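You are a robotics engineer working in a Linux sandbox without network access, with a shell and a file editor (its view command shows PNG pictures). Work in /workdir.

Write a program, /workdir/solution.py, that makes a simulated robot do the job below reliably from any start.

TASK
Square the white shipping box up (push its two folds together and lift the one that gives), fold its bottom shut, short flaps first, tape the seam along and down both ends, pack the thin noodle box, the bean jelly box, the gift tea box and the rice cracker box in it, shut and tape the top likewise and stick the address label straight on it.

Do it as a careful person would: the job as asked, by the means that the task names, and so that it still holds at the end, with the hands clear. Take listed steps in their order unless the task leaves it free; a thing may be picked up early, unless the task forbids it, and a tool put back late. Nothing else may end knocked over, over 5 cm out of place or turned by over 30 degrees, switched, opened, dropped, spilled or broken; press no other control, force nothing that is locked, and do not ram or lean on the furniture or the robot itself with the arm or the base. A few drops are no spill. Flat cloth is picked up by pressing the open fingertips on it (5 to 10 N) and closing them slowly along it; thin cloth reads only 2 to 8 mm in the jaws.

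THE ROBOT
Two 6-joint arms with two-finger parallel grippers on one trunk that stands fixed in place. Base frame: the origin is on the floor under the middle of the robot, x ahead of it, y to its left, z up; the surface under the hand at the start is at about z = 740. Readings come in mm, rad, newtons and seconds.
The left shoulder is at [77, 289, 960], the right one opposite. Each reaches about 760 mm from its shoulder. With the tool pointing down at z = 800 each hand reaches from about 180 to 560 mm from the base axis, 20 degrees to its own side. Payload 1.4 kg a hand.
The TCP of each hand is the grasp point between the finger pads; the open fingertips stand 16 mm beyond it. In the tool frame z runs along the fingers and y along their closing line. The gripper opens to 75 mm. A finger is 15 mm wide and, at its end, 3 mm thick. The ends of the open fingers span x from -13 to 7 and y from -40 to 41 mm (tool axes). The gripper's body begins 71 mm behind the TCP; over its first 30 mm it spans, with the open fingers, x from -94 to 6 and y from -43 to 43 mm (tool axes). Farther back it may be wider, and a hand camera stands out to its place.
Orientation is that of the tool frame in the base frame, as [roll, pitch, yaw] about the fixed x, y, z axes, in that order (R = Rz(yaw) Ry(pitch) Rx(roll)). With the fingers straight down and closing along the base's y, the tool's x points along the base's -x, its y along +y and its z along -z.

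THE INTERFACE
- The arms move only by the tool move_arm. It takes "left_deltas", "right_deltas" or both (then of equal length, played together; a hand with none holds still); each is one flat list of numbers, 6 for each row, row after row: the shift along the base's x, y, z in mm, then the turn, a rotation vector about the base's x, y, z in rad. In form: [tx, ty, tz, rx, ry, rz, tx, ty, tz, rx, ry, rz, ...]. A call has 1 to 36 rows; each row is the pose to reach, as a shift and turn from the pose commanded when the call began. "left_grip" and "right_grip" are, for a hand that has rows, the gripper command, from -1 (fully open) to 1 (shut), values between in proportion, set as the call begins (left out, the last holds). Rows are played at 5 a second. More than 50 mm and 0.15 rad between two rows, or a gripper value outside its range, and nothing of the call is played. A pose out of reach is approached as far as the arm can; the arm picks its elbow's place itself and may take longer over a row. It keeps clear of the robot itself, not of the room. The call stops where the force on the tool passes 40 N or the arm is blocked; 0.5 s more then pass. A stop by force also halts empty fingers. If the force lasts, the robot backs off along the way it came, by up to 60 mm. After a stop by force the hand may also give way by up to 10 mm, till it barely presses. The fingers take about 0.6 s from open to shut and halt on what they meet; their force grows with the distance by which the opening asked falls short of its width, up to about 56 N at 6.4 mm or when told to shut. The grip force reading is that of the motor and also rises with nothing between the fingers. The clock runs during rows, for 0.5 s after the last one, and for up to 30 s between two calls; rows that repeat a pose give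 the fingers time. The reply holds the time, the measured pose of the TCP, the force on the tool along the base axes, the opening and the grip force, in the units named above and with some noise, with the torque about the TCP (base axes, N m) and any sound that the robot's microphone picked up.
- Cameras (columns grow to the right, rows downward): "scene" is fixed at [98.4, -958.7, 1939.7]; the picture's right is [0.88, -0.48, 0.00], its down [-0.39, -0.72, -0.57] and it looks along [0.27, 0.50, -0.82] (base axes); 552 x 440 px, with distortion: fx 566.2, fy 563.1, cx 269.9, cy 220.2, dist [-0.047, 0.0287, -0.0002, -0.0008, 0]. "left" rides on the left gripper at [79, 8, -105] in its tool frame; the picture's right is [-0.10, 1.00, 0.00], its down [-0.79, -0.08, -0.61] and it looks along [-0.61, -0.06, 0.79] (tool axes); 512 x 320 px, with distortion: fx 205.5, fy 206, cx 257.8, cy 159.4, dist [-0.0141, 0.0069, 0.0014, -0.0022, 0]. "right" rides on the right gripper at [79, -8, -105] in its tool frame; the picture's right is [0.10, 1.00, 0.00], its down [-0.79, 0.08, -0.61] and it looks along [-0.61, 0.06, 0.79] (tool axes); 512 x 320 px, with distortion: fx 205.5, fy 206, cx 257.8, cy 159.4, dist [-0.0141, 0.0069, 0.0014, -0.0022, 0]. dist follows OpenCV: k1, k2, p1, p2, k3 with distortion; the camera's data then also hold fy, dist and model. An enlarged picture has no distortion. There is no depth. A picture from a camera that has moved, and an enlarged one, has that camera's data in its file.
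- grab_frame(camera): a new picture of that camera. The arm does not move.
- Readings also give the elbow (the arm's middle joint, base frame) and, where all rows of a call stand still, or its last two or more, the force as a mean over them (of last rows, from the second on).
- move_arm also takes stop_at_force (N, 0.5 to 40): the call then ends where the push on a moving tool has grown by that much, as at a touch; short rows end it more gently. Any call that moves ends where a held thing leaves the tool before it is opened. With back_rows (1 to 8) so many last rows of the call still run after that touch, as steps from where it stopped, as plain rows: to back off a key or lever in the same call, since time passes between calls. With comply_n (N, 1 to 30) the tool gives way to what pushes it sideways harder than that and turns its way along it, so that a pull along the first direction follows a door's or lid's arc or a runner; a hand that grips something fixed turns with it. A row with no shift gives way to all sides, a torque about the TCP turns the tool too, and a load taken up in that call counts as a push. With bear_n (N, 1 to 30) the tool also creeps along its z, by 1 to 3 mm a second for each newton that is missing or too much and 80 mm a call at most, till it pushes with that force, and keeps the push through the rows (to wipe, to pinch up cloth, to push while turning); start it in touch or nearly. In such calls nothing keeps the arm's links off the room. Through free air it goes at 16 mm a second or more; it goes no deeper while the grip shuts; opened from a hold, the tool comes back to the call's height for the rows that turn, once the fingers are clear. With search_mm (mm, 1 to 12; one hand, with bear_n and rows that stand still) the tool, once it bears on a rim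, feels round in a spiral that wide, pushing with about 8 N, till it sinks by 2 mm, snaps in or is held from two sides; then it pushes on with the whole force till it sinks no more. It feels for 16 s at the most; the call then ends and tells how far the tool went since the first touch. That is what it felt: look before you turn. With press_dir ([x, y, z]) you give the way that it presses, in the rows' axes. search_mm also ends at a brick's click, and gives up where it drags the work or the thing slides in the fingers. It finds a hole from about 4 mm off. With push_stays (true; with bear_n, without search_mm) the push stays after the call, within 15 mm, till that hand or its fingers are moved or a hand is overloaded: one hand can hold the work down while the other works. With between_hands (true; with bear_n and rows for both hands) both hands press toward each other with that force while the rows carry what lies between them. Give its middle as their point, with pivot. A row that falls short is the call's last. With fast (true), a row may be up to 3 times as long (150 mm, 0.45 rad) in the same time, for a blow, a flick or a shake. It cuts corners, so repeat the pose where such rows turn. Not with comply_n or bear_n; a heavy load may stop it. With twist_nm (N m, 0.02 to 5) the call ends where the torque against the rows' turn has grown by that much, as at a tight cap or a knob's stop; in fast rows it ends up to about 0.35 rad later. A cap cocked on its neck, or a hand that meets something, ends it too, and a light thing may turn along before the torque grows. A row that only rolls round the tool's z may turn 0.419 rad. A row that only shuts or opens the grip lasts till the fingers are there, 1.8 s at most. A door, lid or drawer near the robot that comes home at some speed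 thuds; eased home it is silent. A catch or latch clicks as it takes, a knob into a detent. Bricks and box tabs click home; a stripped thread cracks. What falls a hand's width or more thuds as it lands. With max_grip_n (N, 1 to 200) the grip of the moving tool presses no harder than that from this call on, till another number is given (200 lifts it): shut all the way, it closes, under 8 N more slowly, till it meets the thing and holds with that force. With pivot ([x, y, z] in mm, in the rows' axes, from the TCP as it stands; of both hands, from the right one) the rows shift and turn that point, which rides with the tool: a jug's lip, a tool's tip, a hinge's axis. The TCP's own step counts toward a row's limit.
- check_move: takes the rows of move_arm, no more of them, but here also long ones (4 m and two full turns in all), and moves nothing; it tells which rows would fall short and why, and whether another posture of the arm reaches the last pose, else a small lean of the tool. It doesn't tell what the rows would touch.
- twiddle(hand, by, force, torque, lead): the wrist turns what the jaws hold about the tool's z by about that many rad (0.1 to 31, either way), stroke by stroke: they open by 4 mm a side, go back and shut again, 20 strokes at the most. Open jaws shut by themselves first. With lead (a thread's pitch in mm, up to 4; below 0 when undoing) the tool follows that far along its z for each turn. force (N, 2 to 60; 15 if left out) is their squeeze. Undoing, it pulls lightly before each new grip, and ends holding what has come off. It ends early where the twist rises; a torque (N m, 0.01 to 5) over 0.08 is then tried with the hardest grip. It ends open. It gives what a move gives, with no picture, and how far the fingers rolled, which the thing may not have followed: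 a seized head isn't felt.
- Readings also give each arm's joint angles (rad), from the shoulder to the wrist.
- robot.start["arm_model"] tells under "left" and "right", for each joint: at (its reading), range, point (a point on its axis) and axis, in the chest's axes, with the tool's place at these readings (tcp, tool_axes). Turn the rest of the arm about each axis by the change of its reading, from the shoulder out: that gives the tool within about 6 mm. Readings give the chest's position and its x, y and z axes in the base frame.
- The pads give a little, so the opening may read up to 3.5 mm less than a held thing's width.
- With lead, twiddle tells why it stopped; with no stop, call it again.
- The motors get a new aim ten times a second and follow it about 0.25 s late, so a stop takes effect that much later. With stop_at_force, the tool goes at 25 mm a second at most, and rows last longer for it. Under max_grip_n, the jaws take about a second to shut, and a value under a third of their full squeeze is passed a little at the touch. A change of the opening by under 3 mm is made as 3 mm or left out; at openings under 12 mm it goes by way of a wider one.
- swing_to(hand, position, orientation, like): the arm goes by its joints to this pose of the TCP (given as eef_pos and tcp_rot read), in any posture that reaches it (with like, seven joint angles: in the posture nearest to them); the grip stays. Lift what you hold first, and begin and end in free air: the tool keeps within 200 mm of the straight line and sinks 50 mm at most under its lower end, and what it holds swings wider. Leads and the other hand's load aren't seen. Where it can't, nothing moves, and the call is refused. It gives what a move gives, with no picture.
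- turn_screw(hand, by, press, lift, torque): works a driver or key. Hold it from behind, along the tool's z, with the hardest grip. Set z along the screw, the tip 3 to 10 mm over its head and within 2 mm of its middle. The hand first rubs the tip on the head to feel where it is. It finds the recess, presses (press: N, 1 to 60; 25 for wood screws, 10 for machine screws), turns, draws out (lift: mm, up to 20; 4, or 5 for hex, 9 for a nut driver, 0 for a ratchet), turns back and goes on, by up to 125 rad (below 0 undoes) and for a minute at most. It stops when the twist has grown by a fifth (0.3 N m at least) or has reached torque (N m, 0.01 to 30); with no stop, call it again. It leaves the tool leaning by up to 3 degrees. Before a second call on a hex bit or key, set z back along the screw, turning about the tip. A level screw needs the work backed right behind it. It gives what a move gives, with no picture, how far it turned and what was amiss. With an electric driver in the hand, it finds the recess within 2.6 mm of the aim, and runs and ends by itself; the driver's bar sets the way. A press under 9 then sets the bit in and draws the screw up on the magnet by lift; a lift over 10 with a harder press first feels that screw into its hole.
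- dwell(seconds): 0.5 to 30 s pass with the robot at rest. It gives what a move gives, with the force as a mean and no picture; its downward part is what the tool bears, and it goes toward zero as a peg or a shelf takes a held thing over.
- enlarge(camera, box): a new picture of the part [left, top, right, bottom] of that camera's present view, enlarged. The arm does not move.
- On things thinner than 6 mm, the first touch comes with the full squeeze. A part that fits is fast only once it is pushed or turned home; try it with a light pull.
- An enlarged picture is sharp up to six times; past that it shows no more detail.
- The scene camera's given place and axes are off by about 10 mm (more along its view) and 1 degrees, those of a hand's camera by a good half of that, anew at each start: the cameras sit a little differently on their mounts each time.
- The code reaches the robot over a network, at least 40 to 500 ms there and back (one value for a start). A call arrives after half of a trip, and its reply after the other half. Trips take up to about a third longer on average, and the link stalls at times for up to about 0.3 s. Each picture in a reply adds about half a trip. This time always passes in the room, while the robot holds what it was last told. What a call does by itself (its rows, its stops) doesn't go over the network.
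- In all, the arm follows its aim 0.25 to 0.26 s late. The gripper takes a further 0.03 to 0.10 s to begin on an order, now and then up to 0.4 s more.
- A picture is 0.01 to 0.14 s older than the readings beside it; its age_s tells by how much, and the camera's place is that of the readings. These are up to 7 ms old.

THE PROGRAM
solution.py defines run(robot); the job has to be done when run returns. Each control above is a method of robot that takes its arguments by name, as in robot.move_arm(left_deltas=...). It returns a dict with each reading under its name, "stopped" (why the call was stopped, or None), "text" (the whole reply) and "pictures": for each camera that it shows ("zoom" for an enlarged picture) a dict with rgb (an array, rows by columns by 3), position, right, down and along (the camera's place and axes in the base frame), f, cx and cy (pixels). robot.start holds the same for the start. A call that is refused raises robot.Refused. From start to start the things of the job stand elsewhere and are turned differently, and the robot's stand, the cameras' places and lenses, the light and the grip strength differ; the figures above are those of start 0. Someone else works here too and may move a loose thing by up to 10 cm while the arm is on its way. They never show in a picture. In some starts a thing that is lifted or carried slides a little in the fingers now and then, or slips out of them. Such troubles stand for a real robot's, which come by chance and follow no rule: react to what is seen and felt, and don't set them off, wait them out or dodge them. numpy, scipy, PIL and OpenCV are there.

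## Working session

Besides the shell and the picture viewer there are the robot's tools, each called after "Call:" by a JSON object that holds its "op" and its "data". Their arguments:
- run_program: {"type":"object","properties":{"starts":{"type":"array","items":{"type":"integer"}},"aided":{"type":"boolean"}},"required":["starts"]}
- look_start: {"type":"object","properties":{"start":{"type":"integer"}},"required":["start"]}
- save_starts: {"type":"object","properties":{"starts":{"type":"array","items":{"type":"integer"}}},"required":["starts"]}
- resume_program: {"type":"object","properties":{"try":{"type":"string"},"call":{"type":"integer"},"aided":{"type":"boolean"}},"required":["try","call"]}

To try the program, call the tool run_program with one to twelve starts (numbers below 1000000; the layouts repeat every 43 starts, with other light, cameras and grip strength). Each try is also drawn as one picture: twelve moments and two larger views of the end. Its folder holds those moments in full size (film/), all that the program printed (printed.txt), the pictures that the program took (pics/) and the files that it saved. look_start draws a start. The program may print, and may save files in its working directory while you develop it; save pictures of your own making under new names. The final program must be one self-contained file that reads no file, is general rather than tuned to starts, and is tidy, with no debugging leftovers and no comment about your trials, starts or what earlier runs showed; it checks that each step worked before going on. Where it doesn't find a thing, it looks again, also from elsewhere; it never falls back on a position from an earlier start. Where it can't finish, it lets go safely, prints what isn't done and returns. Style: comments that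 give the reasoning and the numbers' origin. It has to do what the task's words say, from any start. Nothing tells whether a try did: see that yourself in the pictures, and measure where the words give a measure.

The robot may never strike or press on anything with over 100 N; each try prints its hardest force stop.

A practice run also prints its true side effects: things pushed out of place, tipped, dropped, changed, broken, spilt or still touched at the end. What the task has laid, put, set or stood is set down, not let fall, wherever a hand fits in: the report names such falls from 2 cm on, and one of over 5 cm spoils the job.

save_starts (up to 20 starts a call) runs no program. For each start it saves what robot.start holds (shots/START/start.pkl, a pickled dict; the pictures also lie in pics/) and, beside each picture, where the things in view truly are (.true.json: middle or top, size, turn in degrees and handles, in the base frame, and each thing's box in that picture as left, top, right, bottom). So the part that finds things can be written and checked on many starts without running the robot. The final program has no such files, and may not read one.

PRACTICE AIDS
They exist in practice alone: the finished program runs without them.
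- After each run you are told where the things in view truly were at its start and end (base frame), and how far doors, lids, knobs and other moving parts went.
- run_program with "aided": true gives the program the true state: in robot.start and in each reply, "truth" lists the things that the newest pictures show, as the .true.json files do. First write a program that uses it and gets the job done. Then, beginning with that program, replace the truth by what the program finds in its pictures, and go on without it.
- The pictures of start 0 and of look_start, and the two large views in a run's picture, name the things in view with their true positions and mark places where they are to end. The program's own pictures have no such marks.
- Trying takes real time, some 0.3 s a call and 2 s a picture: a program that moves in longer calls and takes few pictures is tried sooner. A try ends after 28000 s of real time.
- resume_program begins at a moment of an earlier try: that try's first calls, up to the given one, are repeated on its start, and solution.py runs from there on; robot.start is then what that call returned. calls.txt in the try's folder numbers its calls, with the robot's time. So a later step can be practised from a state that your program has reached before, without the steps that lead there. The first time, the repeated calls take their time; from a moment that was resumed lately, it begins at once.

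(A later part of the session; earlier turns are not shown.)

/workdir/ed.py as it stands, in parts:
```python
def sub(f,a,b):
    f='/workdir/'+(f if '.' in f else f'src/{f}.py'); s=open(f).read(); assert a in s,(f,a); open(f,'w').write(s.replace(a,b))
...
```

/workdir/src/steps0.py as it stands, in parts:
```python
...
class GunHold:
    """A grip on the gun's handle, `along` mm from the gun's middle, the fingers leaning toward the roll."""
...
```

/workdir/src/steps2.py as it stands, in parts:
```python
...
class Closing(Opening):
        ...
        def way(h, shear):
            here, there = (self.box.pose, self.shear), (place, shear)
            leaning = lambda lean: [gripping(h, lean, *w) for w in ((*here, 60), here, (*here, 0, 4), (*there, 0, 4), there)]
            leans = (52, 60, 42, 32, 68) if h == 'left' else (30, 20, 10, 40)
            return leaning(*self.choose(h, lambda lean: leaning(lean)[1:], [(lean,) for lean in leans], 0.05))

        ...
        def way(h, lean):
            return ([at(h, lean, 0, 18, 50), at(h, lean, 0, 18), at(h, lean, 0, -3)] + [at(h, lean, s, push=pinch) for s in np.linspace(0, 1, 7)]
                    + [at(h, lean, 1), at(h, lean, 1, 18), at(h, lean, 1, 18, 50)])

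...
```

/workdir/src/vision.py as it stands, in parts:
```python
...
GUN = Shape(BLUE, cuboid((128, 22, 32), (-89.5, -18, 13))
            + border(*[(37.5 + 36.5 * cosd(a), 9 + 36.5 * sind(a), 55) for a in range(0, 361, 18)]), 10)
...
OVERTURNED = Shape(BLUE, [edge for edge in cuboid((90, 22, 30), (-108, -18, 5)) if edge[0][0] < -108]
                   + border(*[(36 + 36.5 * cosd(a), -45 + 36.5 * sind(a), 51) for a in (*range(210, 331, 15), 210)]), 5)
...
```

```bash
cd /workdir && sed -n 1,300p src/steps0.py
```

```text
from survey import *

LONG, WIDE = 240.0, 170.0           # the carton between its creases; the card adds 3.5 mm all round
SIDE = {'left': -1, 'right': 1}


def gun_blocks(pose):
    return [part_of(pose, (-90, -18), (128, 22, 45)), part_of(pose, (38, 9), (100, 100, 58)), part_of(pose, (110, -25), (88, 75, 58))]


def gun_is_at(gun, target):
    return np.linalg.norm(gun[:2] - target[:2]) < 15 and abs(wrap(gun[2] - target[2])) < 6


def halfway(gun, target):
    """The gun is turned late on its way, so that its nose first gets clear of what it lay beside."""
    return np.r_[(gun[:2] + target[:2]) / 2, gun[2] + wrap(target[2] - gun[2]) / 5]


def apart(some, others):
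    return min(min(a.distance(b.outline()).min(), b.distance(a.outline()).min()) for a in some for b in others)


def poking(toward, lean, swing=0.0):
    """Fingers leaning `lean` degrees, their tips' edge level, pointing `toward` but turned `swing` degrees away from the robot."""
    away = cross(Z, toward) * np.sign(cross(Z, toward)[0])
    ahead = cosd(swing) * toward + sind(swing) * away
    return tool(sind(lean) * ahead - cosd(lean) * Z, sind(swing) * toward - cosd(swing) * away)


# The outline of the shut fingers: points on their four edges, from the tip up (tool axes).
SHUT_FINGERS = np.array([(x, s * (3 + 0.33 * d), -d) for d in range(0, 50, 2) for s in (-1, 1)
                         for x in (6, -np.interp(d, [0, 24, 38, 52], [7, 22, 33, 50]))])


def against(p, n, R, edge):
    """The pose in which the shut fingers, their tip as high as p, touch a wall over p; it faces n and ends at the height `edge`."""
    points = SHUT_FINGERS @ R.T
    points = points[points[:, 2] <= edge - p[2]]
    depth = points @ n
    return by_tip(p - points[depth < depth.min() + 1].mean(0) * [1, 1, 0], R)


def raised(pose, by):
    return pose[0] + by * Z, pose[1]


def holding(item, hold, up=0.0, roll=0.0):
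    """The hand's pose at an item, `up` mm higher and rolled about the item's length.

    hold: which way along the item the hand faces, its lean along and its tilt across it, its skew to it, and the tips' offset."""
    way, lean, tilt, skew, offset = hold
    ahead, (_, width, height) = way * item.u, item.size
    tips = max(height - 20, 8 + (width / 2 + 4) * abs(sind(tilt))) * Z + offset * ahead
    rolled = turn(item.u, roll)
    return by_tip(item.c + (up + width / 2 * abs(sind(roll))) * Z + rolled @ tips,
                  rolled @ turn(Z, skew) @ turn(item.u, tilt) @ tool(sind(lean) * ahead - cosd(lean) * Z, -ahead))


def width_in(item, hold):
    """How wide the item is between the fingers, which are 15 mm broad."""
    return (item.size[1] + 15 * abs(sind(hold[3]))) / cosd(hold[3])


def jaws(gap):
    """The gripper command for this opening."""
    return max(-1, 1 - gap / 37.5)


class GunHold:
    """A grip on the gun's handle, `along` mm from the gun's middle, the fingers leaning toward the roll."""
    WEIGHT, CENTRE, ROLLER = 4.7, vec(22, -3, 29), vec(141.5, -50.5, 29)

    def __init__(self, along, lean, camera):
        self.grip = vec(along, -18, 29)
        self.axes = tool(sind(lean) * X - cosd(lean) * Z, camera * X)          # the tool's axes in the gun's

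    def in_tool(self, point):
        return (point - self.grip) @ self.axes

    def lying(self, gun, up=0.0, tilt=0.0):
        """The hand's pose at a gun that lies on the table."""
        G = turn(Z, gun[2])
        return vec(gun[0], gun[1], TABLE + up) + G @ self.grip, G @ turn(X, tilt) @ self.axes

    def rolling(self, roller, backward, lean, push=0 * Z):
        """The hand's pose with the roller at this point and the gun upright, its top leaning away from `backward`."""
        down = -cosd(lean) * Z - sind(lean) * backward
        side = cross(-Z, backward)
        R = np.c_[down, cross(side, down), side] @ self.axes
        return roller - R @ self.in_tool(self.ROLLER), R, push


# Only with the camera toward the roll do the wrist's limits allow taping; the gun has to be parked to suit that grip.
TAPING = GunHold(-53, 18, 1)
# The grips for moving it about; leaning further back, the hand would touch the roll.
CARRYING = [GunHold(-72, lean, camera) for camera, back in ((-1, (-9,)), (1, (-15, -33))) for lean in (0, 15, 30, 43, *back)]
# How high the hands carry the goods: the left one over the feeder, the right one over the open flaps.
CLEAR = {'left': 130, 'right': 235}


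class Handling(Survey):
    def obstacles(self, but=None):
        feeder = part_of(self.label, (14, 0), (143, 120, 76))           # with the label's overhang
        return [feeder] + [item for name, item in self.goods.items() if name != but]

    def outward(self, h, p, lean, x=None):
        """Fingers leaning away from the arm's foot, which lengthens its reach."""
        ahead = unit((p - self.arm[h].base) * [1, 1, 0])
        return tool(sind(lean) * ahead - cosd(lean) * Z, -ahead - Z if x is None else x)

    def spare(self, h, pose, blocks, gap=0.0):
        """How far the arm stays from the blocks with its hand at this pose, or swinging from one pose to another."""
        ends = [self.arm[h].posture(end)[0] for end in (pose if isinstance(pose, list) else [pose])]
        balls = np.vstack([part for q in np.linspace(ends[0], ends[-1], 8 * len(ends) - 7) for part in self.arm[h].parts(q, gap)[:7]])
        return min((block.distance(balls[:, :3]) - balls[:, 3]).min() for block in blocks)

    def choose(self, h, way, options, enough=0.15):
        """The first of the options for which the poses way(*option) are well in reach and 4 mm clear of the things, else the best."""
        best = None
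        for option in options:
            poses = way(*option)
            spare = min(self.spare(h, pose, self.obstacles()) for pose in poses)
            room = min(self.room(h, poses), enough + (spare - 4) / 100)
            if room >= enough:
                return option
            if best is None or room > best[0]:
                best = room, option
        return best[1]

    def in_reach(self, h, pose):
        """A pose in free air, shifted toward the arm's foot or away from it as far as its reach demands."""
        inward = unit((self.arm[h].base - pose[0]) * [1, 1, 0])
        inward *= 1 if np.hypot(*(pose[0] + pose[1] @ WRIST - self.arm[h].base)[:2]) > 330 else -1
        options = []
        for by in range(0, 200, 10):
            shifted = pose[0] + by * inward, pose[1]
            room = min(self.room(h, [shifted]), 0.1)
            options.append((room - by / 2000, shifted))                 # a shift that gains next to nothing is not made
            if room == 0.1:
                break
        return max(options, key=lambda option: option[0])[1]

    def above(self, h, pose, height):
        return self.in_reach(h, raised(pose, TABLE + height - pose[0][2]))

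    def lane(self, h, pose, height):
        """The way straight up from a pose to this height, bent toward the arm's foot only where its reach demands."""
        return [self.above(h, pose, z) for z in np.linspace(pose[0][2] - TABLE, height, 5)[1:]]

    def back_off(self, h):
        """From wherever it is, the hand lets go, draws back along its fingers and rises over the things near it."""
        if np.abs(self.joints(h) - np.radians(WATCH[h])).max() < 0.2:
            return
        p, R = self.pose(h)
        if h == 'right' or self.slant is None:
            self.move(**{h: (p, R)}, hold=3, grip={h: max(-1, 1 - (self.gap(h) + 12) / 37.5)}, max_grip_n=200)
        back = self.in_reach(h, (p - 45 * R[:, 2], R))
        crosses = self.box and (self.box.distance(p) < 120 or SIDE[h] * (p[1] - self.box.c[1]) > 0)
        self.move(**{h: [back] + self.lane(h, back, max(back[0][2] - TABLE, self.box.size[2] + 55 if crosses else 0, 150))}, speed=60)

    def recover(self):
        """After trouble: what a hand still carries is put back, and both hands come to rest."""
        for h in HANDS:
            if h in self.held:
                self.grip(h, 1, 8)                                      # gently shut jaws take a second to show that they are empty
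            if h in self.held and self.gap(h) < 10:                     # the gun's handle and the goods are over 20 mm thick
                self.lost = self.held.pop(h)[0]
                self.strayed.add(self.lost)
                self.arm[h].load, self.arm[h].works_at = (0.0, 0 * Z), TIP * Z
            if h in self.held:
                self.move(**{h: self.in_reach(h, raised(self.pose(h), 50))}, speed=60)
                self.held[h][1]()
            self.back_off(h)
        self.rest()

    def dragging(self, h, start, shift, others, gap=0.0):
        """The way on which the fingertips, pressed on a thing's top, draw it along; None if there is no room for the hand."""
        end = start + shift + np.clip(shift / 2, -10, 10)               # the thing trails the soft arm by that much
        push = 1.5 * shift / max(np.linalg.norm(shift), 1) - 5 * Z
        for lean in range(0, 41, 8):                                    # fingers that lean further slide on the card
            at = lambda p, push=0 * Z: (*by_tip(p, self.outward(h, start, lean)), push)
            way = [at(start + 30 * Z), at(start + 8 * Z), at(start - 2 * Z, -5 * Z), at(start - 2 * Z, push), at(end - 2 * Z, push), at(end), at(end + 50 * Z)]
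            if self.room(h, way, gap) > 0.08 and min(self.spare(h, at(p), others, gap) for p in (start, (start + end) / 2, end)) > 5:
                return way
        return None

    def drag(self, grip, **ways):
        self.swing(**{h: self.above(h, way[0], 150) for h, way in ways.items()}, grip={h: grip for h in ways})
        self.move(**{h: way[0] for h, way in ways.items()})
        self.move(**{h: way[1:] for h, way in ways.items()}, speed=70)

    # ------------------------------------------------------------ the tape gun

    def take_gun(self, hold, tilt=0.0):
        """Grips the gun where it lies. Returns False if it is not as expected, so that the caller plans anew."""
        at = lambda up: hold.lying(self.gun, up, tilt)
        self.swing(right=self.above('right', at(0), 150), hold=1, grip={'right': -0.7})
        if not self.see_gun():
            return False
        self.move(right=at(45))
        self.settle(right=at(45))
        if self.gun_has_moved():
            return False
        self.move(right=at(2 if self.gun_lies is GUN else -4), speed=50)
        self.grip('right', 1, 6, max_grip_n=200)
        if not 14 < self.gap('right') < 28:                             # the handle is 22 mm thick
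            self.grip('right', -0.7)
            self.move(right=at(60))
            return False
        self.hold_gun(hold, self.gun)
        return True

    def hold_gun(self, hold, place):
        """Notes that the right hand has the gun, and where to lay it down in case of trouble."""
        self.arm['right'].load = (hold.WEIGHT, hold.in_tool(hold.CENTRE))
        self.held['right'] = 'gun', lambda: self.bring_gun(hold, place)

    def bring_gun(self, hold, gun):
        self.swing(right=self.above('right', hold.lying(gun), 175))
        self.lay_gun(hold, gun)

    def lay_gun(self, hold, gun):
        self.move(right=hold.lying(gun, 22))
        self.settle(right=hold.lying(gun, 22), within=3, tries=1)
        self.move(right=hold.lying(gun, 2), speed=40)
        self.arm['right'].load, self.arm['right'].works_at = (0.0, 0 * Z), TIP * Z
        self.move(right=hold.lying(gun, 1))
        self.gun = gun
        del self.held['right']
        self.grip('right', -0.7)
        self.move(right=[hold.lying(gun, 45), self.above('right', hold.lying(gun), 150)], hold=1)

    def gun_route(self, targets):
        """The first of the targets to which one grip brings the gun, or else a place where it lies turned part of the way; and that grip."""
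        short = wrap(targets[0][2] - self.gun[2])
        stages = [np.r_[(self.home + self.parking)[:2] / 2, self.gun[2] + np.sign(short) * by] for by in (100, 70, 40) if by < abs(short)]
        best = -np.inf, None
        for group in (targets, stages):
            for tilt, target, hold in product((0, -6, -12, -18, 6, 12, 18), group, CARRYING):
                way = [hold.lying(self.gun, 0, tilt), hold.lying(self.gun, 45, tilt), hold.lying(halfway(self.gun, target), 24), hold.lying(target, 45), hold.lying(target)]
                room = self.room('right', way)
                if room > best[0] and self.box:
                    room = min(room, self.spare('right', way[0], [self.box], 64) / 50)
                if room >= 0.1:
                    return target, hold, tilt
                best = max(best, (room, (target, hold, tilt)), key=lambda option: option[0])
        return best[1]

    def carry_gun(self, targets):
        """Carries the gun, just off the table, toward the first of the targets that is in reach. Returns whether it is there."""
        target, hold, tilt = self.gun_route(targets)
        self.note('shift gun', self.gun, target, hold.axes[:, 2], hold.axes[0, 0], tilt)  #dev
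        if self.take_gun(hold, tilt):
            self.move(right=hold.lying(self.gun, 24, tilt), speed=60)
            self.move(right=hold.lying(halfway(self.gun, target), 24))
            self.lay_gun(hold, target)
            self.see_gun()
            self.note('gun lies', self.gun, truth=True)  #dev
        return any(target is final for final in targets) and gun_is_at(self.gun, target)

    def turn_gun_back(self):
        """The wrist cannot roll an overturned gun back, so the gun hangs in a light grip while the hand swings to its other side."""
        foot, place = self.arm['right'].base[:2], self.parking[:2] + [50, 0]    # its weight stays on the table either way round
        bearing = heading(place - foot)
        before, after = np.r_[place, bearing - 60], np.r_[place, bearing + 60]
        taking, laying = GunHold(-105, 38, -1), GunHold(-105, 38, 1)            # held so near its end, the handle passes the palm
        high = lambda lean: GunHold(1.5 * lean, lean, 1).lying(np.r_[foot + 465 * unit(place - foot), bearing + 90], 260, -20)
        if (gun_is_at(self.gun, before) or self.carry_gun([before])) and self.gun_lies is OVERTURNED and self.take_gun(taking):
            self.move(right=self.above('right', taking.lying(self.gun), 170), speed=80)
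            self.move(right=high(55), spin=0.4)
            self.grip('right', 1, 6, max_grip_n=10)                             # bears its weight, but lets it pivot
            self.move(right=[high(lean) for lean in range(35, -66, -20)], spin=0.3)
            self.grip('right', 1, max_grip_n=200)
            self.hold_gun(laying, after)
            self.move(right=self.above('right', laying.lying(after), 170), spin=0.4)
            self.lay_gun(laying, after)
            self.see_gun()
            self.note('gun turned', self.gun, truth=True)  #dev

    def shift_gun(self, targets):
        """Brings the gun, right side up, to the first of the targets that is in reach."""
        if self.lost == 'gun':
            self.find_gun(self.look_aside())
            self.lost = None
        if self.gun_lies is GUN and gun_is_at(self.gun, targets[0]):
            return
        for _ in range(9):
            if self.gun_lies is OVERTURNED:
                self.turn_gun_back()
            elif self.carry_gun(targets) and self.gun_lies is GUN:
                return self.rest('right')
        raise Trouble('the tape gun does not go where it should')

    # ------------------------------------------------------------ the goods

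    def fits(self, h, item, hold, others, stretch=540):
        """Whether the hand reaches the item in this way without touching anything, its wrist at most `stretch` from the arm's foot."""
        pose, gap = holding(item, hold), width_in(item, hold) + 16
        if np.hypot(*(pose[0] + pose[1] @ WRIST - self.arm[h].base)[:2]) > stretch:
```

```bash
cd /workdir && sed -n 150,373p src/vision.py; cat t_ov.py; cat exp_337.py; cat ofl.py
```

```text
        frame = np.eye(3)
        frame[[0, self.leans], self.leans] = sind(shear), cosd(shear)
        frame = turn(Z, yaw) @ turn(X, roll) @ turn(Y, pitch) @ frame
        points, along, inward = self.rows[[0, 1, 4]] @ frame.T
        return points + vec(x, y, TABLE + self.floor + height), along, inward, self.rows[2:4] @ np.linalg.inv(frame)


def cuboid(size, foot=(0, 0, 0)):
    """The edges of a cuboid whose underside's middle is at `foot`."""
    half, edges = vec(*size) / 2, []
    middle = vec(*foot) + half * Z
    for along, first, second in ((X, Y, Z), (Y, Z, X), (Z, X, Y)):
        for a in (first, -first):
            for b in (second, -second):
                edges.append((middle + (a + b - along) * half, middle + (a + b + along) * half, a, b, -(a + b)))
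    return edges


def border(*corners):
    """The edges of a level patch along these corners, which go round it counterclockwise."""
    corners = np.array(corners, float)
    return [(a, b, Z, -Z, unit(cross(Z, b - a))) for a, b in zip(corners, corners[1:])]


def search(shape, views, places, yaws, slack=5.0, shears=(0,)):
    """The poses of the grid that lay the shape's edges on those of the pictures best, within `slack` px; the best first."""
    places = np.c_[places, np.zeros(len(places))]
    turns = [(yaw, shear) for yaw in yaws for shear in shears]
    scores = np.zeros((len(turns), len(places)))
    for view in views:
        distances = view.edge_distances(shape.channel)
        for score, turned in zip(scores, turns):
            points, *rest = shape.at((0, 0, *turned))
            pixels, normal, seen = view.outline(points + places[:, None], *rest)
            direction = np.rint(np.arctan2(normal[..., 1], normal[..., 0]) * 8 / np.pi).astype(int) % 16
            match = np.maximum(1 - (distances[(direction, *view.index(pixels))] / slack) ** 2, 0)
            score += (seen * (match - 0.3)).sum(1)              # 0.3: what a wrong pose finds by chance
    best = []
    for k in np.argsort(-scores, axis=None)[:400]:
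        pose = np.r_[places[k % len(places), :2], turns[k // len(places)]]
        if len(best) < 4 and all(np.abs(pose - other).max() > 17 for other in best):
            best.append(pose)
    return best


def grid(centre, reach, step):
    steps = np.arange(-(reach // step), reach // step + 1) * step
    return np.array([(centre[0] + a, centre[1] + b) for a in steps for b in steps if np.hypot(a, b) <= reach + step / 2])


class Match:
    """A shape's pose, refined on the pictures. spread: how far each of the pose's numbers may plausibly be off."""

    def __init__(self, shape, views, pose, spread=(15, 15, 8), reaches=(7, 4, 2.5)):
        self.shape, self.views = shape, views
        free = np.flatnonzero(spread)
        start = np.r_[pose, np.zeros(7 - len(pose))]
        scale = np.eye(7)[free] * np.array(spread)[free, None]
        x = np.zeros(len(free))
        for reach in reaches:
            self.edges = [view.edges_near(shape, start + x @ scale, reach) for view in views]
            x = least_squares(lambda x: np.r_[self.misses(start + x @ scale), x], x, loss='cauchy', f_scale=reach / 3.5, max_nfev=12).x
        self.pose = start + x @ scale
        hit = np.abs(self.misses(self.pose)) < 1.2
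        self.hits, self.seen = int(hit.sum()), sum(e[4] for e in self.edges)
        self.share = self.hits / max(self.seen, 1)
        self.score = hit @ np.minimum(np.concatenate([e[3] for e in self.edges]) / 0.07, 1) - 0.3 * self.seen      # shadows have soft edges

    def misses(self, pose, cameras=None):
        points = self.shape.at(pose)[0]
        return np.concatenate([((view.project(points[found], cameras and cameras[k]) - pixels) * normal).sum(1)
                               for k, (view, (found, pixels, normal, *_)) in enumerate(zip(self.views, self.edges))])


def best_match(shape, views, poses, **options):
    return max((Match(shape, views, pose, **options) for pose in poses), key=lambda match: match.score)


def shows(match, hits, share):
    """Whether at least so many edge points, and that share of those in view, were found."""
    return match is not None and match.hits >= hits and match.share >= share


def nearby(shape, views, guess, good, shears=(0,)):
    """The shape within 30 mm and 9 degrees of the guess, if that share of its edges is found there."""
    poses = search(shape, views, grid(guess, 30, 6), guess[2] + np.arange(-9, 10, 3), 4, shears)
    match = best_match(shape, views, poses, spread=(15, 15, 8, max(shears), shape.sunk))
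    return match if shows(match, 20, good) else None


def around(shape, views, guess, good, shears=(0,), reach=170):
    """The shape near the guess, or else as far from it as a push or a slip may have taken it."""
    wide = lambda: search(shape, views, grid(guess, reach, 6 + reach / 40), guess[2] + np.arange(-45, 46, 5), 6, shape.wide_shears)
    return nearby(shape, views, guess, good, shears) or best_match(shape, views, wide(), spread=(15, 15, 8, max(shears)))


def locate(shape, views, height, yaws, channel=None, reach=45, allowed=lambda p: True):
    """Finds a coloured thing anywhere on the table: patches of its colour tell where to try its shape."""
    spots = []
    for view in views:
        strong = np.uint8((view.image(channel or shape.channel) > 0.2) & view.clear)
        _, _, stats, middles = cv2.connectedComponentsWithStats(cv2.morphologyEx(strong, cv2.MORPH_CLOSE, np.ones((5, 5))))
        for p, area in zip(view.on_level(middles[1:], TABLE + height), stats[1:, cv2.CC_STAT_AREA]):
            if 15 < area < 25000 and 170 < p[0] < 820 and -900 < p[1] < 500 and allowed(p):
                spots.append(p)
    spots, matches = np.array(spots), []
    while len(spots) and len(matches) < 4:
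        near = np.linalg.norm(spots - spots[:, None], axis=2) < 35
        group = near[near.sum(1).argmax()]
        p, spots = spots[group].mean(0), spots[~group]
        close = sorted(views, key=lambda view: -view.detail(p))[:4]
        matches.append(best_match(shape, close, search(shape, close, grid(p, reach, 7), yaws, slack=4)))
    return max((m for m in matches if allowed(m.pose)), key=lambda m: m.score, default=None)


def flat_carton():
    """The flaps of the flat carton's upper layer; the origin lies under the middle of the lower layer's long wall."""
    edges = []
    for left, right, end in ((-117, 47, 133), (53, 287, 137)):
        at = lambda along, across: (along, across, np.interp(along, [-120, 50], [7.5, 13.5]))
        edges += border(at(right, 56), at(right, end), at(left, end), at(left, 56))
        edges += border(at(left, -56), at(left, -end), at(right, -end), at(right, -56))
    return Shape(white, edges, 12)


def panel(middle, a, b, normal):
    """The edges of a rectangle that reaches by a and by b either way from its middle, seen from one side only."""
    return [(middle + side - along, middle + side + along, normal, 0 * Z, -unit(side)) for side, along in ((a, b), (-a, b), (b, a), (-b, a))]


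class Carton(Shape):
    """The opened carton as white panels between dark slots and creases.

    axis: the way the tube runs; flaps: at which of its ends (-1, 1) the flaps still stand out;
    lids: whether the other ends are shut, rather than left out of the shape."""

    def __init__(self, axis, flaps, lids=True):
        across = Y + Z - axis
        low, high = (137 if end in flaps else 52.3 for end in (-1, 1))
        self.size = 247 * X + 177 * across + (low + high) * axis
        middle, edges = self.size[2] / 2 * Z + (low - high) / 2 * axis, []
        for out, along, far, half, hinge in ((X, across, 123.5, 88.5, 47), (across, X, 88.5, 123.5, 50.5)):
            for n in (out, -out):
                edges += panel(middle + far * n, (half - 1) * along, (hinge - 1) * axis, n)
                for end in flaps:
                    edges += panel(middle + far * n + end * (hinge + 43.5) * axis, (half - 6.5) * along, 42.5 * axis, n)
        for end in {-1, 1} - set(flaps) if lids else ():
            edges += panel(middle + end * 52.3 * axis, 117 * X, 87 * across, end * axis)
        self.shears = (-12, 0, 12) if len(flaps) == 2 else (0,)
        super().__init__(white, edges, 16, leans=int(across.argmax()))


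class Item(Shape):
    """One of the goods, upright or on its side, lying `floor` mm over the table."""
    sunk = 4                    # to a camera this close, the arm's error in height is several px

    def __init__(self, name, on_side=False, floor=0.0):
        (length, width, height), channel = GOODS[name]
        self.size = (length, height, width) if on_side else (length, width, height)
        super().__init__(channel, cuboid(self.size), 8, floor=floor)


FLAT = flat_carton()
TUBE, STANDING, BOTTOM_UP = Carton(Y, (-1, 1)), Carton(Z, (-1, 1)), Carton(Z, (-1,))
LYING, OPEN, SHUT = Carton(Y, (-1,)), Carton(Z, (1,)), Carton(Z, ())
WALLS = {BOTTOM_UP: Carton(Z, (-1,), False), SHUT: Carton(Z, (), False)}        # for a carton with half-folded flaps
TUBE.wide_shears = (0, 20, 40, 60)                      # it may have sunk back toward flat
# The gun's blue handle and hub; its x points from the handle to the roller.
GUN = Shape(BLUE, cuboid((128, 22, 32), (-89.5, -18, 13))
            + border(*[(37.5 + 36.5 * cosd(a), 9 + 36.5 * sind(a), 55) for a in range(0, 361, 18)]), 10)
# The gun turned over about its handle: that now lies 9 mm lower, and the side plate hides its root and most of the hub.
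OVERTURNED = Shape(BLUE, [edge for edge in cuboid((90, 22, 30), (-108, -18, 5)) if edge[0][0] < -108]
                   + border(*[(36 + 36.5 * cosd(a), -45 + 36.5 * sind(a), 51) for a in (*range(210, 331, 15), 210)]), 5)
# The white of the label on its feeder; its x points to the red band, which takes the last 14 of its 114 mm.
LABEL = Shape(white, border((43, -38, 75), (43, 38, 75), (-57, 38, 75), (-57, -38, 75), (43, -38, 75)), 8)
# That band on the shut carton, in the label's frame; and by itself, drooping by 45 degrees from the hand that holds the label.
BAND = Shape(RED, panel(50 * X, 7 * X, 38 * Y, Z), 4, floor=SHUT.size[2])
HANGING_BAND = Shape(RED, panel(0 * X, 7 * unit(X - Z), 38 * Y, X + Z), 4, floor=SHUT.size[2] + 22)
GOODS = {'thin noodle box': ((140, 48, 28), BLUE), 'bean jelly box': ((130, 40, 30), PURPLE),
         'gift tea box': ((100, 52, 40), GREEN), 'rice cracker box': ((90, 54, 40), BROWN)}

# What the makers' figures allow an arm's errors to be (see Arm.error).
ERRORS = np.r_[np.radians([1, 1, 1, 3, 3, 3, 0.7, 1.2]), 4, 3, 2, 5, 5, 7, np.radians([0.5, 0.5, 0.5])]
UNCALIBRATED = dict(spread=(30, 30, 10, 0, 15, 4, 4), reaches=(14, 9, 5, 2.5))


def calibrate(arms, views, guess):
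    """Finds both arms' errors, and the flat carton's pose, from views of it. Returns the pose and the views that agree."""
    matches = []
    for view in views:          # at first each view finds the carton by itself, with all six freedoms
        poses = search(FLAT, [view], grid(guess, 90, 12), guess[2] + np.arange(-15, 16, 5), slack=9)
        matches.append(best_match(FLAT, [view], poses[:2], **UNCALIBRATED))
    matches = [m for m in matches if m.share > 0.7 and m.hits > 30]
    if not matches:
        return guess, []
    x = np.r_[np.zeros(34), np.median([m.pose[:3] for m in matches], 0)]
    errors = lambda x: dict(zip(HANDS, x[:34].reshape(2, 17) * ERRORS))

    def misses(x):
        error = errors(x)
        return np.concatenate([m.misses(x[34:], [m.views[0].camera(error[m.views[0].hand])]) for m in matches])

    for scale in (6, 1.5, 0.8):
        # A view's points err together, so three px count as one standard deviation.
        robust = lambda r: np.sign(r) * scale * np.sqrt(np.log1p((r / scale) ** 2))
        x = least_squares(lambda x: np.r_[robust(misses(x)) / 2, x[:34]], x, max_nfev=12).x
        for h in HANDS:
            arms[h].error = errors(x)[h]
        for view in views:
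            view.update()
        matches = [Match(FLAT, [view], x[34:], spread=(1, 1, 0.3), reaches=(scale + 2,)) for view in views]
        matches = [m for m in matches if m.share > 0.6 and m.hits > 15]
        if not matches:
            break
    return x[34:], [m.views[0] for m in matches]


def table_edge(views, flat):
    """The x of the table's near edge, which runs along y: nearer than that, the views show the brown floor."""
    xs = np.arange(120, flat[0], 3.0)
    points = np.array([[(x, y, TABLE) for y in range(-600, 200, 20)] for x in xs])
    brown = np.concatenate([view.sample(BROWN, points) for view in views], 1)
    share = (brown > 0.15).sum(1) / (np.isfinite(brown).sum(1) + 1)
    return xs[share > 0.25].max(initial=xs[0])
from ofl import *
import time
run='109_start337'; P=shots(run)
idx=[i for i,p in enumerate(P) if p['cam']=='right' and p['call']<76][-4:]
V=views_of(run,idx)
P=shots('108_start337'); W=views_of('108_start337',[i for i,p in enumerate(P) if p['cam']=='right' and p['call'] in (58,63,73,77,82,114,128)])
f=lambda m: m and (m.pose[:3],m.hits,int(m.seen),round(m.score))
for v,g in [(v,(370,-639,114.5)) for v in V]+list(zip(W,[(396,-661,8)]*2+[(325,-706,-117)]*3+[(325,-707,3)]*2)):
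    print([f(nearby(sh,[v],vec(*g),0.)) for sh in (GUN,OVERTURNED)])
for vs in (V[:3],V[3:],W[-1:],W[:1]): print([f(locate(sh,vs,40,range(0,360,8),reach=125)) for sh in (GUN,OVERTURNED)])
print(np.degrees(V[3].joints['right']))
import sys; sys.path.insert(0,'/workdir')
from dev2 import *
def run(robot):
    b=dev(Job)(robot,'/workdir/runs/108_start337/p.ck')
    b.now.update(robot.start); b.call('dwell',seconds=0.5)
    b.box=Block(b.station,BOTTOM_UP.size); b.lost='gun'; b.patience=1
    go(robot,None,6,6,b=b)
"""offline helpers for src modules"""
import sys,pickle,glob; sys.path.insert(0,'/workdir/src')
from vision import *
np.set_printoptions(precision=1,suppress=True,linewidth=220)
def start(n): return pickle.load(open(f'/workdir/shots/{n}/start.pkl','rb'))
def mkarms(S): return {h:Arm(S['arm_model'][h],np.array(S['chest position'])) for h in HANDS}
def mkview(pic,h,st,arms): return View(pic,h,arms,{k:np.array(st[k+'_joint angles'])[Arm.JOINTS] for k in HANDS},{k:st[k+'_finger_gap'] for k in HANDS})
def shots(run): return [pickle.load(open(f,'rb')) for f in sorted(glob.glob(f'/workdir/runs/{run}/shot*.pkl'))]
def draw(view,items=(),k=1,tag=''):
    im=np.uint8(np.clip(view.rgb,0,255))[...,::-1].copy(); im[~view.clear]=im[~view.clear]*0.6+[0,0,50]
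    im=cv2.resize(im,None,fx=k,fy=k,interpolation=cv2.INTER_CUBIC)
    for shape,pose in items:
        px,n,seen=view.outline(*shape.at(pose))
        for p in px[seen]: cv2.circle(im,tuple(np.int32(((p+.5)*k-.5)*4)),4,(0,0,255),-1,cv2.LINE_AA,2)
    im=im[::-1,::-1].copy(); cv2.putText(im,tag,(3,14),0,0.5,(0,255,255),1); return im
def sheet(ims,cols=3,name='a'):
    ims=list(ims)
    while len(ims)%cols: ims.append(ims[0]*0)
    cv2.imwrite(f'/workdir/v/{name}.png',np.vstack([np.hstack(ims[i:i+cols]) for i in range(0,len(ims),cols)]))
def views_of(run,idx):
    P=shots(run); arms=mkarms(pickle.load(open(f'/workdir/runs/{run}/s0.ck','rb'))['now'] if 0 else start(0)); V=[]
    ck=sorted(glob.glob(f'/workdir/runs/{run}/*.ck'))[0]; import steps3; arms=pickle.load(open(ck,'rb'))['arm']
    for i in idx:
        p=P[i]
        for h in HANDS: arms[h].error=p['error'][h]; arms[h].load=p['load'][h]
        V.append(mkview(p,p['cam'],p['state'],arms))
    return V
```

```bash
cd /workdir && cat runs/110_start337/log.txt | cut -c1-260 | head -60; sed -n 95,106p runs/110_start337/moves.txt | cut -c1-260; ls runs/110_start337 | head -20; cat pick.py
```

```text
== 6 taping the bottom
[73 700s]    find the tape gun (array([ 371.3, -642.2,  114.8,    0. ]), 93, 120, 55)
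[73 700s] shift gun [ 371.3 -642.2  114.8] [ 325.5 -707.1  214.8] [-0.3 -0.  -1. ] 0.97 0
[75 734s]    find the tape gun (array([ 379.7, -641.4,  115.8,    0. ]), False, 31, 46, 17)
[80 738s]    last look [ 5.6 -3.1  0.6] 23 51 [ 9.5 -3.4 -0.7] 3
[91 755s]    find the tape gun (array([ 330.2, -706.2,  213.9,    0. ]), False, 34, 40, 22)
[91 755s] gun lies [ 330.2 -706.2  213.9]
   ang  backB=90 backT=1 backW=92 frontB=90 frontT=0 leftB=90 leftT=0 leftW=88 ('box', [492.0, -259.0, 876.0], 98.0, 90)
      true gun ([344, -663, 767], -143, 176) expected  gap 63.3
[92 755s] shift gun [ 330.2 -706.2  213.9] [ 307.2 -753.4 -121.4] [ 0.  0. -1.] -1.0 0
[94 760s]    find the tape gun (array([ 318.2, -724.1,  215. ,    0. ]), False, 36, 59, 17)
[94 760s] shift gun [ 318.2 -724.1  215. ] [ 307.2 -753.4 -121.4] [ 0.  0. -1.] -1.0 0
[96 762s]    find the tape gun (array([ 318.1, -723.9,  214.7,    0. ]), False, 34, 34, 24)
[99 765s]    last look [-1.2  2.1 -0.6] 19 33 [-1.2  2.1 -0.6] 0
[103 772s] shift gun [ 318.1 -723.9  214.7] [ 307.2 -753.4 -121.4] [ 0.  0. -1.] -1.0 0
[105 774s]    find the tape gun (array([ 308.8, -739. ,  224.1,    0. ]), False, 42, 70, 20)
[105 774s] shift gun [ 308.8 -739.   224.1] [ 307.2 -753.4 -121.4] [ 0.  0. -1.] -1.0 0
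[107 776s]    find the tape gun (array([ 315.3, -733.6,  224.2,    0. ]), False, 29, 30, 19)
[111 779s]    last look [ 0.4 -0.5  0.5] 19 33 [ 0.4 -0.5  0.5] 0
[115 787s] shift gun [ 315.3 -733.6  224.2] [ 307.2 -753.4 -121.4] [ 0.  0. -1.] -1.0 0
[117 788s]    find the tape gun (array([ 325.4, -737.2,  227.3,    0. ]), False, 31, 47, 17)
[117 788s] shift gun [ 325.4 -737.2  227.3] [ 307.2 -753.4 -121.4] [ 0.  0. -1.] -1.0 0
[119 790s]    find the tape gun (array([ 324.7, -736.5,  226.9,    0. ]), False, 30, 33, 20)
[123 794s]    last look [ 1.2 -1.1  0.6] 22 34 [10.8 11.2  0.1] 1
[127 801s] shift gun [ 324.7 -736.5  226.9] [ 307.2 -753.4 -121.4] [ 0.  0. -1.] -1.0 0
[129 802s]    find the tape gun (array([ 329.1, -741.2,  229.1,    0. ]), False, 30, 39, 18)
[132 804s]    last look [-0.4  0.4 -0. ] 28 34 [-0.4  0.4 -0. ] 0
[136 812s] shift gun [ 329.1 -741.2  229.1] [ 307.2 -753.4 -121.4] [ 0.  0. -1.] -1.0 0
[138 813s]    find the tape gun (array([ 352.3, -746.4,  225.7,    0. ]), False, 36, 50, 16)
FAILED Trouble('the tape gun does not go where it should') attempt:312 <lambda>:298 tape:309 shift_gun:293
[138 813s] end
   ang  backB=90 backT=1 backW=92 frontB=90 frontT=0 leftB=90 leftT=0 leftW=88 ('box', [492.0, -259.0, 876.0], 98.0, 90)
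[143 823s] shift gun [ 352.3 -746.4  225.7] [ 307.2 -753.4 -121.4] [ 0.  0. -1.] -1.0 0
[145 829s]    find the tape gun (array([ 364.3, -746.6,  224.3,    0. ]), False, 32, 49, 14)
[145 829s] shift gun [ 364.3 -746.6  224.3] [ 307.2 -753.4 -121.4] [ 0.  0. -1.] -1.0 0
[147 831s]    find the tape gun (array([ 365.8, -743.6,  223.8,    0. ]), False, 31, 51, 13)
[152 835s]    last look [-0.7  1.  -0.3] 20 34 [-0.7  1.  -0.3] 0
[156 842s] shift gun [ 365.8 -743.6  223.8] [ 307.2 -753.4 -121.4] [ 0.  0. -1.] -1.0 0
[158 844s]    find the tape gun (array([ 384.7, -736.2,  225.9,    0. ]), False, 37, 56, 15)
[158 844s] shift gun [ 384.7 -736.2  225.9] [ 307.2 -753.4 -121.4] [ 0.  0. -1.] -1.0 0
[160 846s]    find the tape gun (array([ 495.3, -568.3,   46.8,    0. ]), True, 19, 26, 10)
FAILED Trouble('the tape gun is not where it was') attempt:312 <lambda>:298 tape:309 shift_gun:290 turn_gun_back:269 carry_gun:254 take_gun:199 see_gun:156
[160 846s] end
   ang  backB=90 backT=1 backW=92 frontB=90 frontT=0 leftB=90 leftT=0 leftW=88 ('box', [492.0, -259.0, 876.0], 98.0, 90)
CRASH SystemError('enough') attempt:316
GAVE UP
calls.txt
film
film.png
log.txt
moves.txt
pics
printed.txt
shot000.pkl
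shot001.pkl
shot002.pkl
shot003.pkl
shot004.pkl
shot005.pkl
shot006.pkl
shot007.pkl
shot008.pkl
shot009.pkl
shot010.pkl
shot011.pkl
shot012.pkl
"""pick.py RUN s:regex[:max] ... -> v/a.png of the shots whose 'cam tag' matches"""
import glob,pickle,cv2,re,sys,os,numpy as np
ims=[]; W=int(os.environ.get('W',400)); K=int(os.environ.get('K',4)); H=W*4//5
for a in sys.argv[2:]:
    s,rx,*n=a.split(':'); P=[pickle.load(open(f,'rb')) for f in sorted(glob.glob(f'/workdir/runs/{sys.argv[1]}_start{s}/shot*.pkl'))]
    P=[p for p in P if re.search(rx,f"{p['cam']} {p['tag']} {p['call']}")]
    if n: P=P[:int(n[0])] if int(n[0])>0 else P[int(n[0]):]
    for p in P:
        h=min(H,W*p['rgb'].shape[0]//p['rgb'].shape[1]); im=np.zeros((H,W,3),np.uint8); im[:h]=cv2.resize(p['rgb'],(W,h),interpolation=cv2.INTER_AREA)[...,::-1]
        cv2.putText(im,f"{s} {p['call']} {p['tag'][-22:]}",(3,14),0,0.5,(0,255,255),1); ims.append(im)
while len(ims)%K: ims.append(ims[0]*0)
cv2.imwrite('/workdir/v/a.png',np.vstack([np.hstack(ims[i:i+K]) for i in range(0,len(ims),K)]))
```

```bash
cd /workdir && grep -nE '^\[?(9[6-9]|10[0-4]) ' runs/110_start337/moves.txt | cut -c1-300; head -3 runs/110_start337/moves.txt | cut -c1-250; W=512 K=3 python3 pick.py 110 '337:^right.* (80|91|94|96|99|105|111|123|132)$'
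```

```text
26:97 764.0 take_gun:201 r tip=[ 367.9 -668.3  800.7] d=[ 0.5 -0.2  2.6] F=[ 0.9 -2.2  0.4] g=63.3 
27:98 764.8 take_gun:202 r tip=[ 366.2 -667.4  797.2] d=[-0.2  0.3  1.7] F=[-1.6  2.4  0. ] g=63.3 
28:100 767.2 take_gun:205 r tip=[ 375.2 -669.2  783.1] d=[ 7.4 -0.4 34.8] F=[-1.9  3.4 10.4] g=63.6 
29:101 769.5 take_gun:206 r tip=[ 376.6 -668.7  780.9] d=[ 8.7  0.1 33. ] F=[-2.7  2.5  9.1] g=0.0 
30:102 771.3 take_gun:208 r tip=[ 386.8 -683.8  782.7] d=[ 18.4 -13.5  36.1] F=[-0.9  1.7  8.6] g=63.9 
31:103 772.5 take_gun:209 r tip=[ 367.  -663.9  806.6] d=[-0.2  3.2 -6.3] F=[-2.2  3.5 -1.6] g=64.2 
32:104 774.1 take_gun:198 r tip=[ 367.  -665.5  867.6] d=[ 0.4  2.1 -6.6] F=[-0.3  1.2 -1.4] g=64.2 
60 682.4 look_aside:126 l tip=[ 375.8  292.9 1172.1] d=[-4.2  1.1  1.6] F=[-0.6  0.5 -0.7] g=0.0 
62 684.9 look_aside:126 l tip=[ 481.7  157.2 1041.9] d=[ 2.   0.7 -2.3] F=[-0.1  0.3 -0.1] g=0.0 
64 687.2 rest:72 l tip=[ 335.3  329.3 1114.1] d=[3.6 2.  0.1] F=[1.  0.3 2.2] g=0.0 
```

View /workdir/v/a.png

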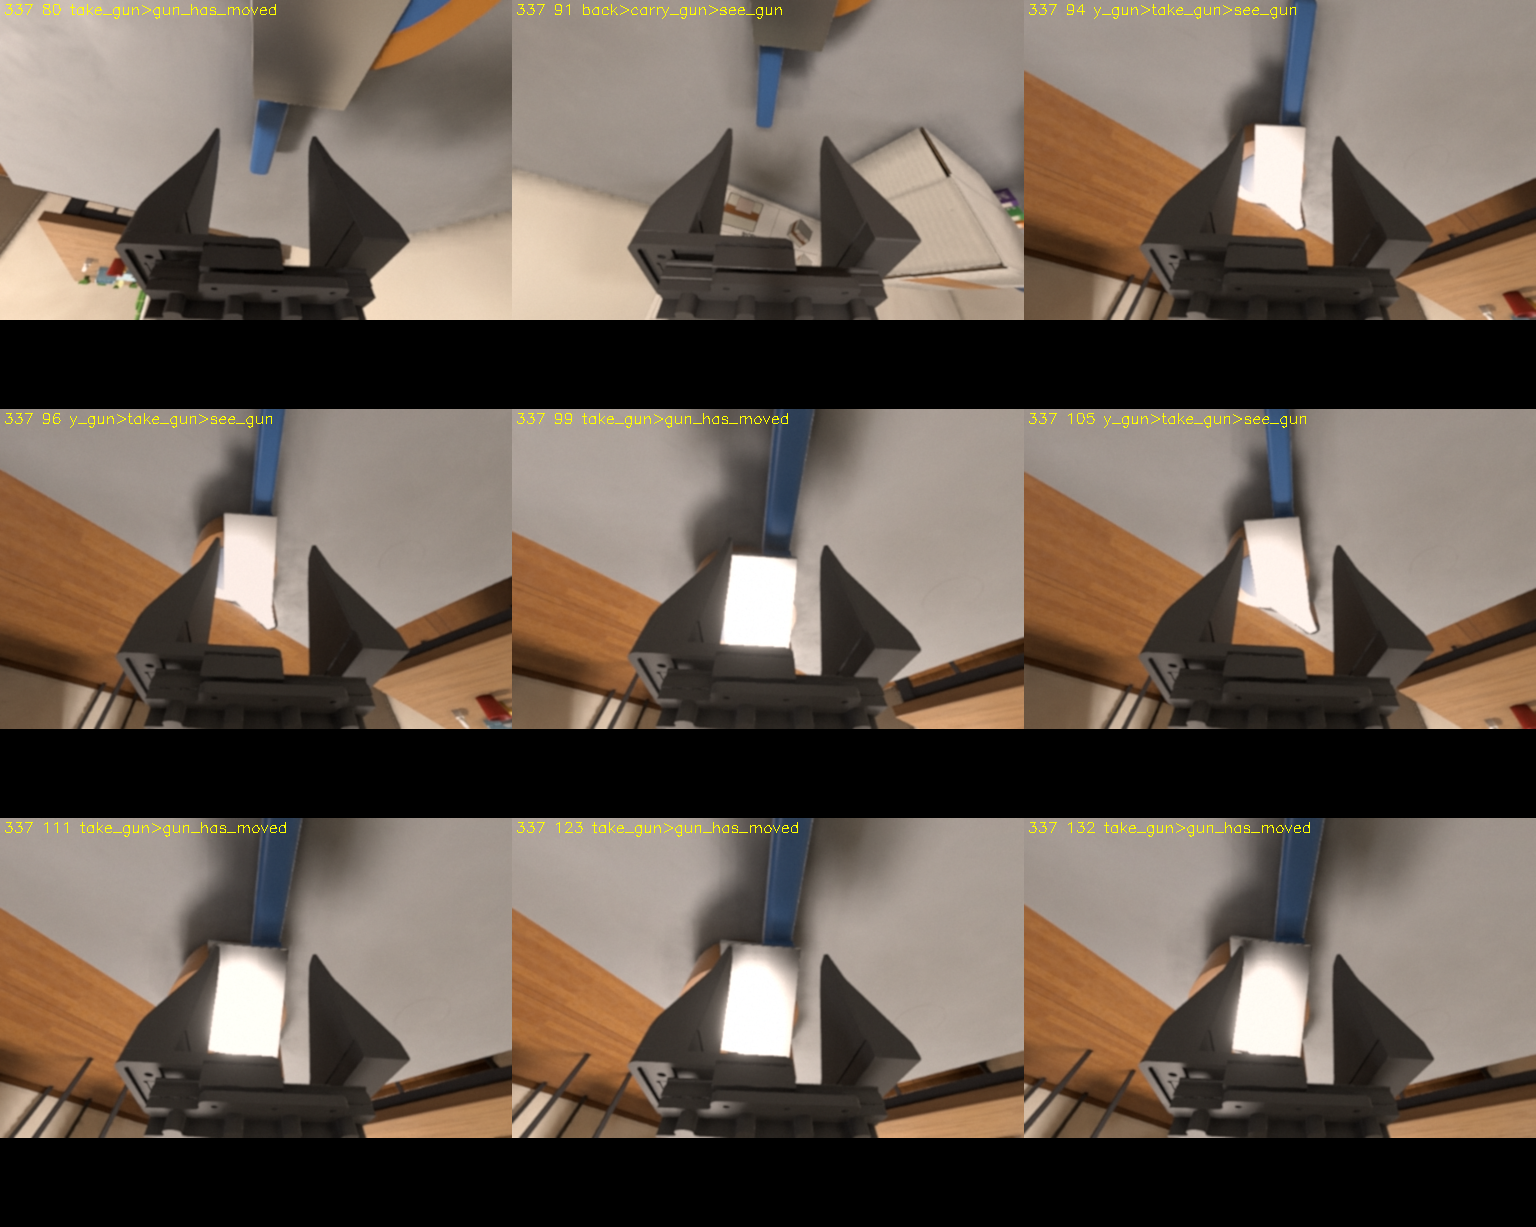

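```bash
cd /workdir && cat ed.py; python3 - <<'E'
from ed import *
sub('steps0',"""# The grips for moving it about; leaning further back, the hand would touch the roll.
CARRYING = [GunHold(-72, lean, camera) for camera, back in ((-1, (-9,)), (1, (-15, -33))) for lean in (0, 15, 30, 43, *back)]
""","""# The grips for moving it about; leaning further back, the hand would touch the roll. Overturned, its side plate is in the way.
CARRYING = {lies: [GunHold(along, lean, camera) for camera, back in ((-1, (-9,)), (1, (-15, -33))) for lean in (0, 15, 30, 43, *back)]
            for lies, along in ((GUN, -72), (OVERTURNED, -105))}
""")
sub('steps0',"group, CARRYING):","group, CARRYING[self.gun_lies]):")
E
cat t_flip4.py; time python3 t_flip4.py | tail -40; sed -n 100,175p src/survey.py
```

```text
def sub(f,a,b):
    f='/workdir/'+(f if '.' in f else f'src/{f}.py'); s=open(f).read(); assert a in s,(f,a); open(f,'w').write(s.replace(a,b))
def cut(f,a,b,new):
    f='/workdir/'+(f if '.' in f else f'src/{f}.py'); s=open(f).read(); i=s.index(a); j=s.index(b,i) if b else len(s); open(f,'w').write(s[:i]+new+s[j:])
from dry2 import *
rng=np.random.default_rng(int(sys.argv[1]))
for n in rng.permutation(43)[:14]:
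    b=make(int(n)); b.collide=False; b.make_room(); b.collide=True; b.tight.clear(); b.time=0
    b.box=Block(b.station,BOTTOM_UP.size); b.gun=g=vec(rng.uniform(max(b.edge+30,300),500),b.station[1]-rng.uniform(290,480),rng.uniform(-180,180)); b.gun_lies=OVERTURNED
    t=time.time()
    try: b.shift_gun([b.parking]); r='ok'
    except Trouble as e: r=f'{e} '+' '.join(f'{f.name}:{f.lineno}' for f in traceback.extract_tb(e.__traceback__) if 'steps' in f.filename)
    print(n,r,round(b.time),g,b.parking,'; '.join(f'{k} {v}' for k,v in b.tight.items()),f'({time.time()-t:.0f}s)',flush=True)

    def take_stock(self, flat, views):
        self.flat = flat
        self.edge = table_edge(views, flat)
        self.free_to = flat_block(flat).outline()[:, 0].max()           # beyond this x, the instruction card may stand
        self.find_gun(views)
        self.home = self.gun
        self.label = self.find_label(views)
        self.goods = {name: self.find_item(name, views) for name in GOODS}

    def find(self, what, finder, views, good=0.5):
        """The match that finder(views) gives; where it is not sure, the hands look from elsewhere."""
        for more in (self.look, self.look_aside, None):
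            match = finder(views)
            self.note('   find', what, match and (match.pose[:4], match.hits, int(match.seen), round(match.score)))  #dev
            if shows(match, 20, good):
                return match
            if more:
                self.rest()
                views = more()
        raise Trouble(f'{what} is not to be seen')

    def look_aside(self):
        views = self.look()
        for h in HANDS:
            for posture in ASIDE[h]:
                self.swing(**{h: np.radians(posture)}, hold=2)
                views += self.look(h)
            self.rest(h)
        return views

    def find_flat(self, views):
        return self.find('the flat carton', lambda views: around(FLAT, views, self.flat, 0.75), views, 0.65).pose[:3]

    def match_gun(self, views, near=None):
        shapes, yaws, left = (((GUN, OVERTURNED), range(0, 360, 8), self.station[1] + 150) if 'gun' in self.strayed
                              else ((GUN,), range(-60, 91, 8), -330))
        views = [view for view in views if view.hand == 'right']        # the left hand sees it only from afar and behind the carton
        matches = [] if near is None else [nearby(shape, views, near, 0.55) for shape in shapes]
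        if not any(matches):
            matches = [locate(shape, views, 40, yaws, reach=125, allowed=lambda p: p[1] < left) for shape in shapes]
        # The overturned shape's points lie twice as close.
        return max(filter(None, matches), key=lambda match: match.score / (1 + (match.shape is OVERTURNED)), default=None)

    def find_gun(self, views):
        match = self.find('the tape gun', self.match_gun, views)
        self.gun, self.gun_lies = match.pose[:3], match.shape

    def see_gun(self):
        """Looks at the gun from over it, and returns whether it lies as expected.

        The left hand may be holding the flaps, so a search has to wait till it has let go."""
        match = self.match_gun(self.look('right'), self.gun)
        self.note('   find the tape gun', match and (match.pose[:4], match.shape is GUN, match.hits, int(match.seen), round(match.score)))  #dev
        if not shows(match, 20, 0.5):
            self.lost = 'gun'
            raise Trouble('the tape gun is not where it was')
        as_expected = match.shape is self.gun_lies and np.abs(wrap(match.pose[:3] - self.gun)).max() <= 10
        self.gun, self.gun_lies = match.pose[:3], match.shape
        return as_expected

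    def gun_has_moved(self):
        """A last look from just over the gun. It shows only a part of it, so another pose has to fit plainly better to count."""
        views = self.look('right')
        known, best = Match(self.gun_lies, views, self.gun), around(self.gun_lies, views, self.gun, 0.6)
        self.note('   last look', known.pose[:3] - self.gun, known.hits, int(known.seen), best.pose[:3] - self.gun, round(best.score - known.score))  #dev
        if best.share < 0.5 or best.score < known.score + 5 or np.abs(wrap(best.pose[:3] - self.gun)).max() < 12:
            return False
        self.gun = best.pose[:3]
        return True

    def find_label(self, views, near=None):
        anywhere = lambda views: locate(LABEL, views, 75, range(-60, 61, 8), RED, 70, lambda p: p[0] > 380 and -250 < p[1] < 330)
        return self.find('the label', lambda views: (near is not None and nearby(LABEL, views, near, 0.55)) or anywhere(views), views).pose[:3]

    def match_item(self, name, views, near=None):Traceback (most recent call last):
  File "/workdir/t_flip4.py", line 2, in <module>
    rng=np.random.default_rng(int(sys.argv[1]))
                                  ~~~~~~~~^^^
IndexError: list index out of range

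real	0m0.673s
user	0m0.595s
sys	0m0.111s
```

```bash
cd /workdir && timeout 500 python3 t_flip4.py 1 | cut -c1-220; cp exp_337.py solution.py
```

```text
19 ok 108 [ 456.9 -641.5  150.2] [ 312.6 -690.1    6. ]  (1s)
16 ok 87 [ 339.6 -625.4  -14.6] [ 319.  -703.7    6. ]  (0s)
28 ok 109 [ 312.5 -646.9  126.9] [ 312.6 -690.     6. ]  (1s)
9 ok 109 [ 418.6 -604.4  122.4] [ 297.7 -716.3    3. ]  (1s)
23 ok 111 [ 401.9 -622.1   91.1] [ 312.7 -690.1    6. ]  (1s)
25 ok 112 [ 329.6 -680.7   66. ] [ 312.3 -690.     6. ]  (1s)
22 ok 110 [ 457.4 -561.4  108.9] [ 312.6 -690.1    6. ]  (1s)
33 ok 92 [ 338.3 -580.5  127.9] [ 275.4 -728.4    0. ]  (0s)
3 ok 86 [ 472.3 -691.5  -10.1] [ 312.5 -690.1    6. ]  (0s)
29 ok 88 [ 354.8 -526.3   52.5] [ 312.3 -690.1    6. ]  (0s)
20 ok 86 [ 444.  -693.8  -78.5] [ 291.6 -702.7    3. ]  (0s)
0 ok 110 [ 343.  -656.5  109.8] [ 291.8 -702.9    3. ]  (1s)
15 ok 87 [ 492.7 -553.6   -6.4] [ 312.5 -690.2    6. ]  (0s)
7 ok 88 [ 478.9 -645.3   32.2] [ 303.5 -730.2    3. ]  (1s)
```

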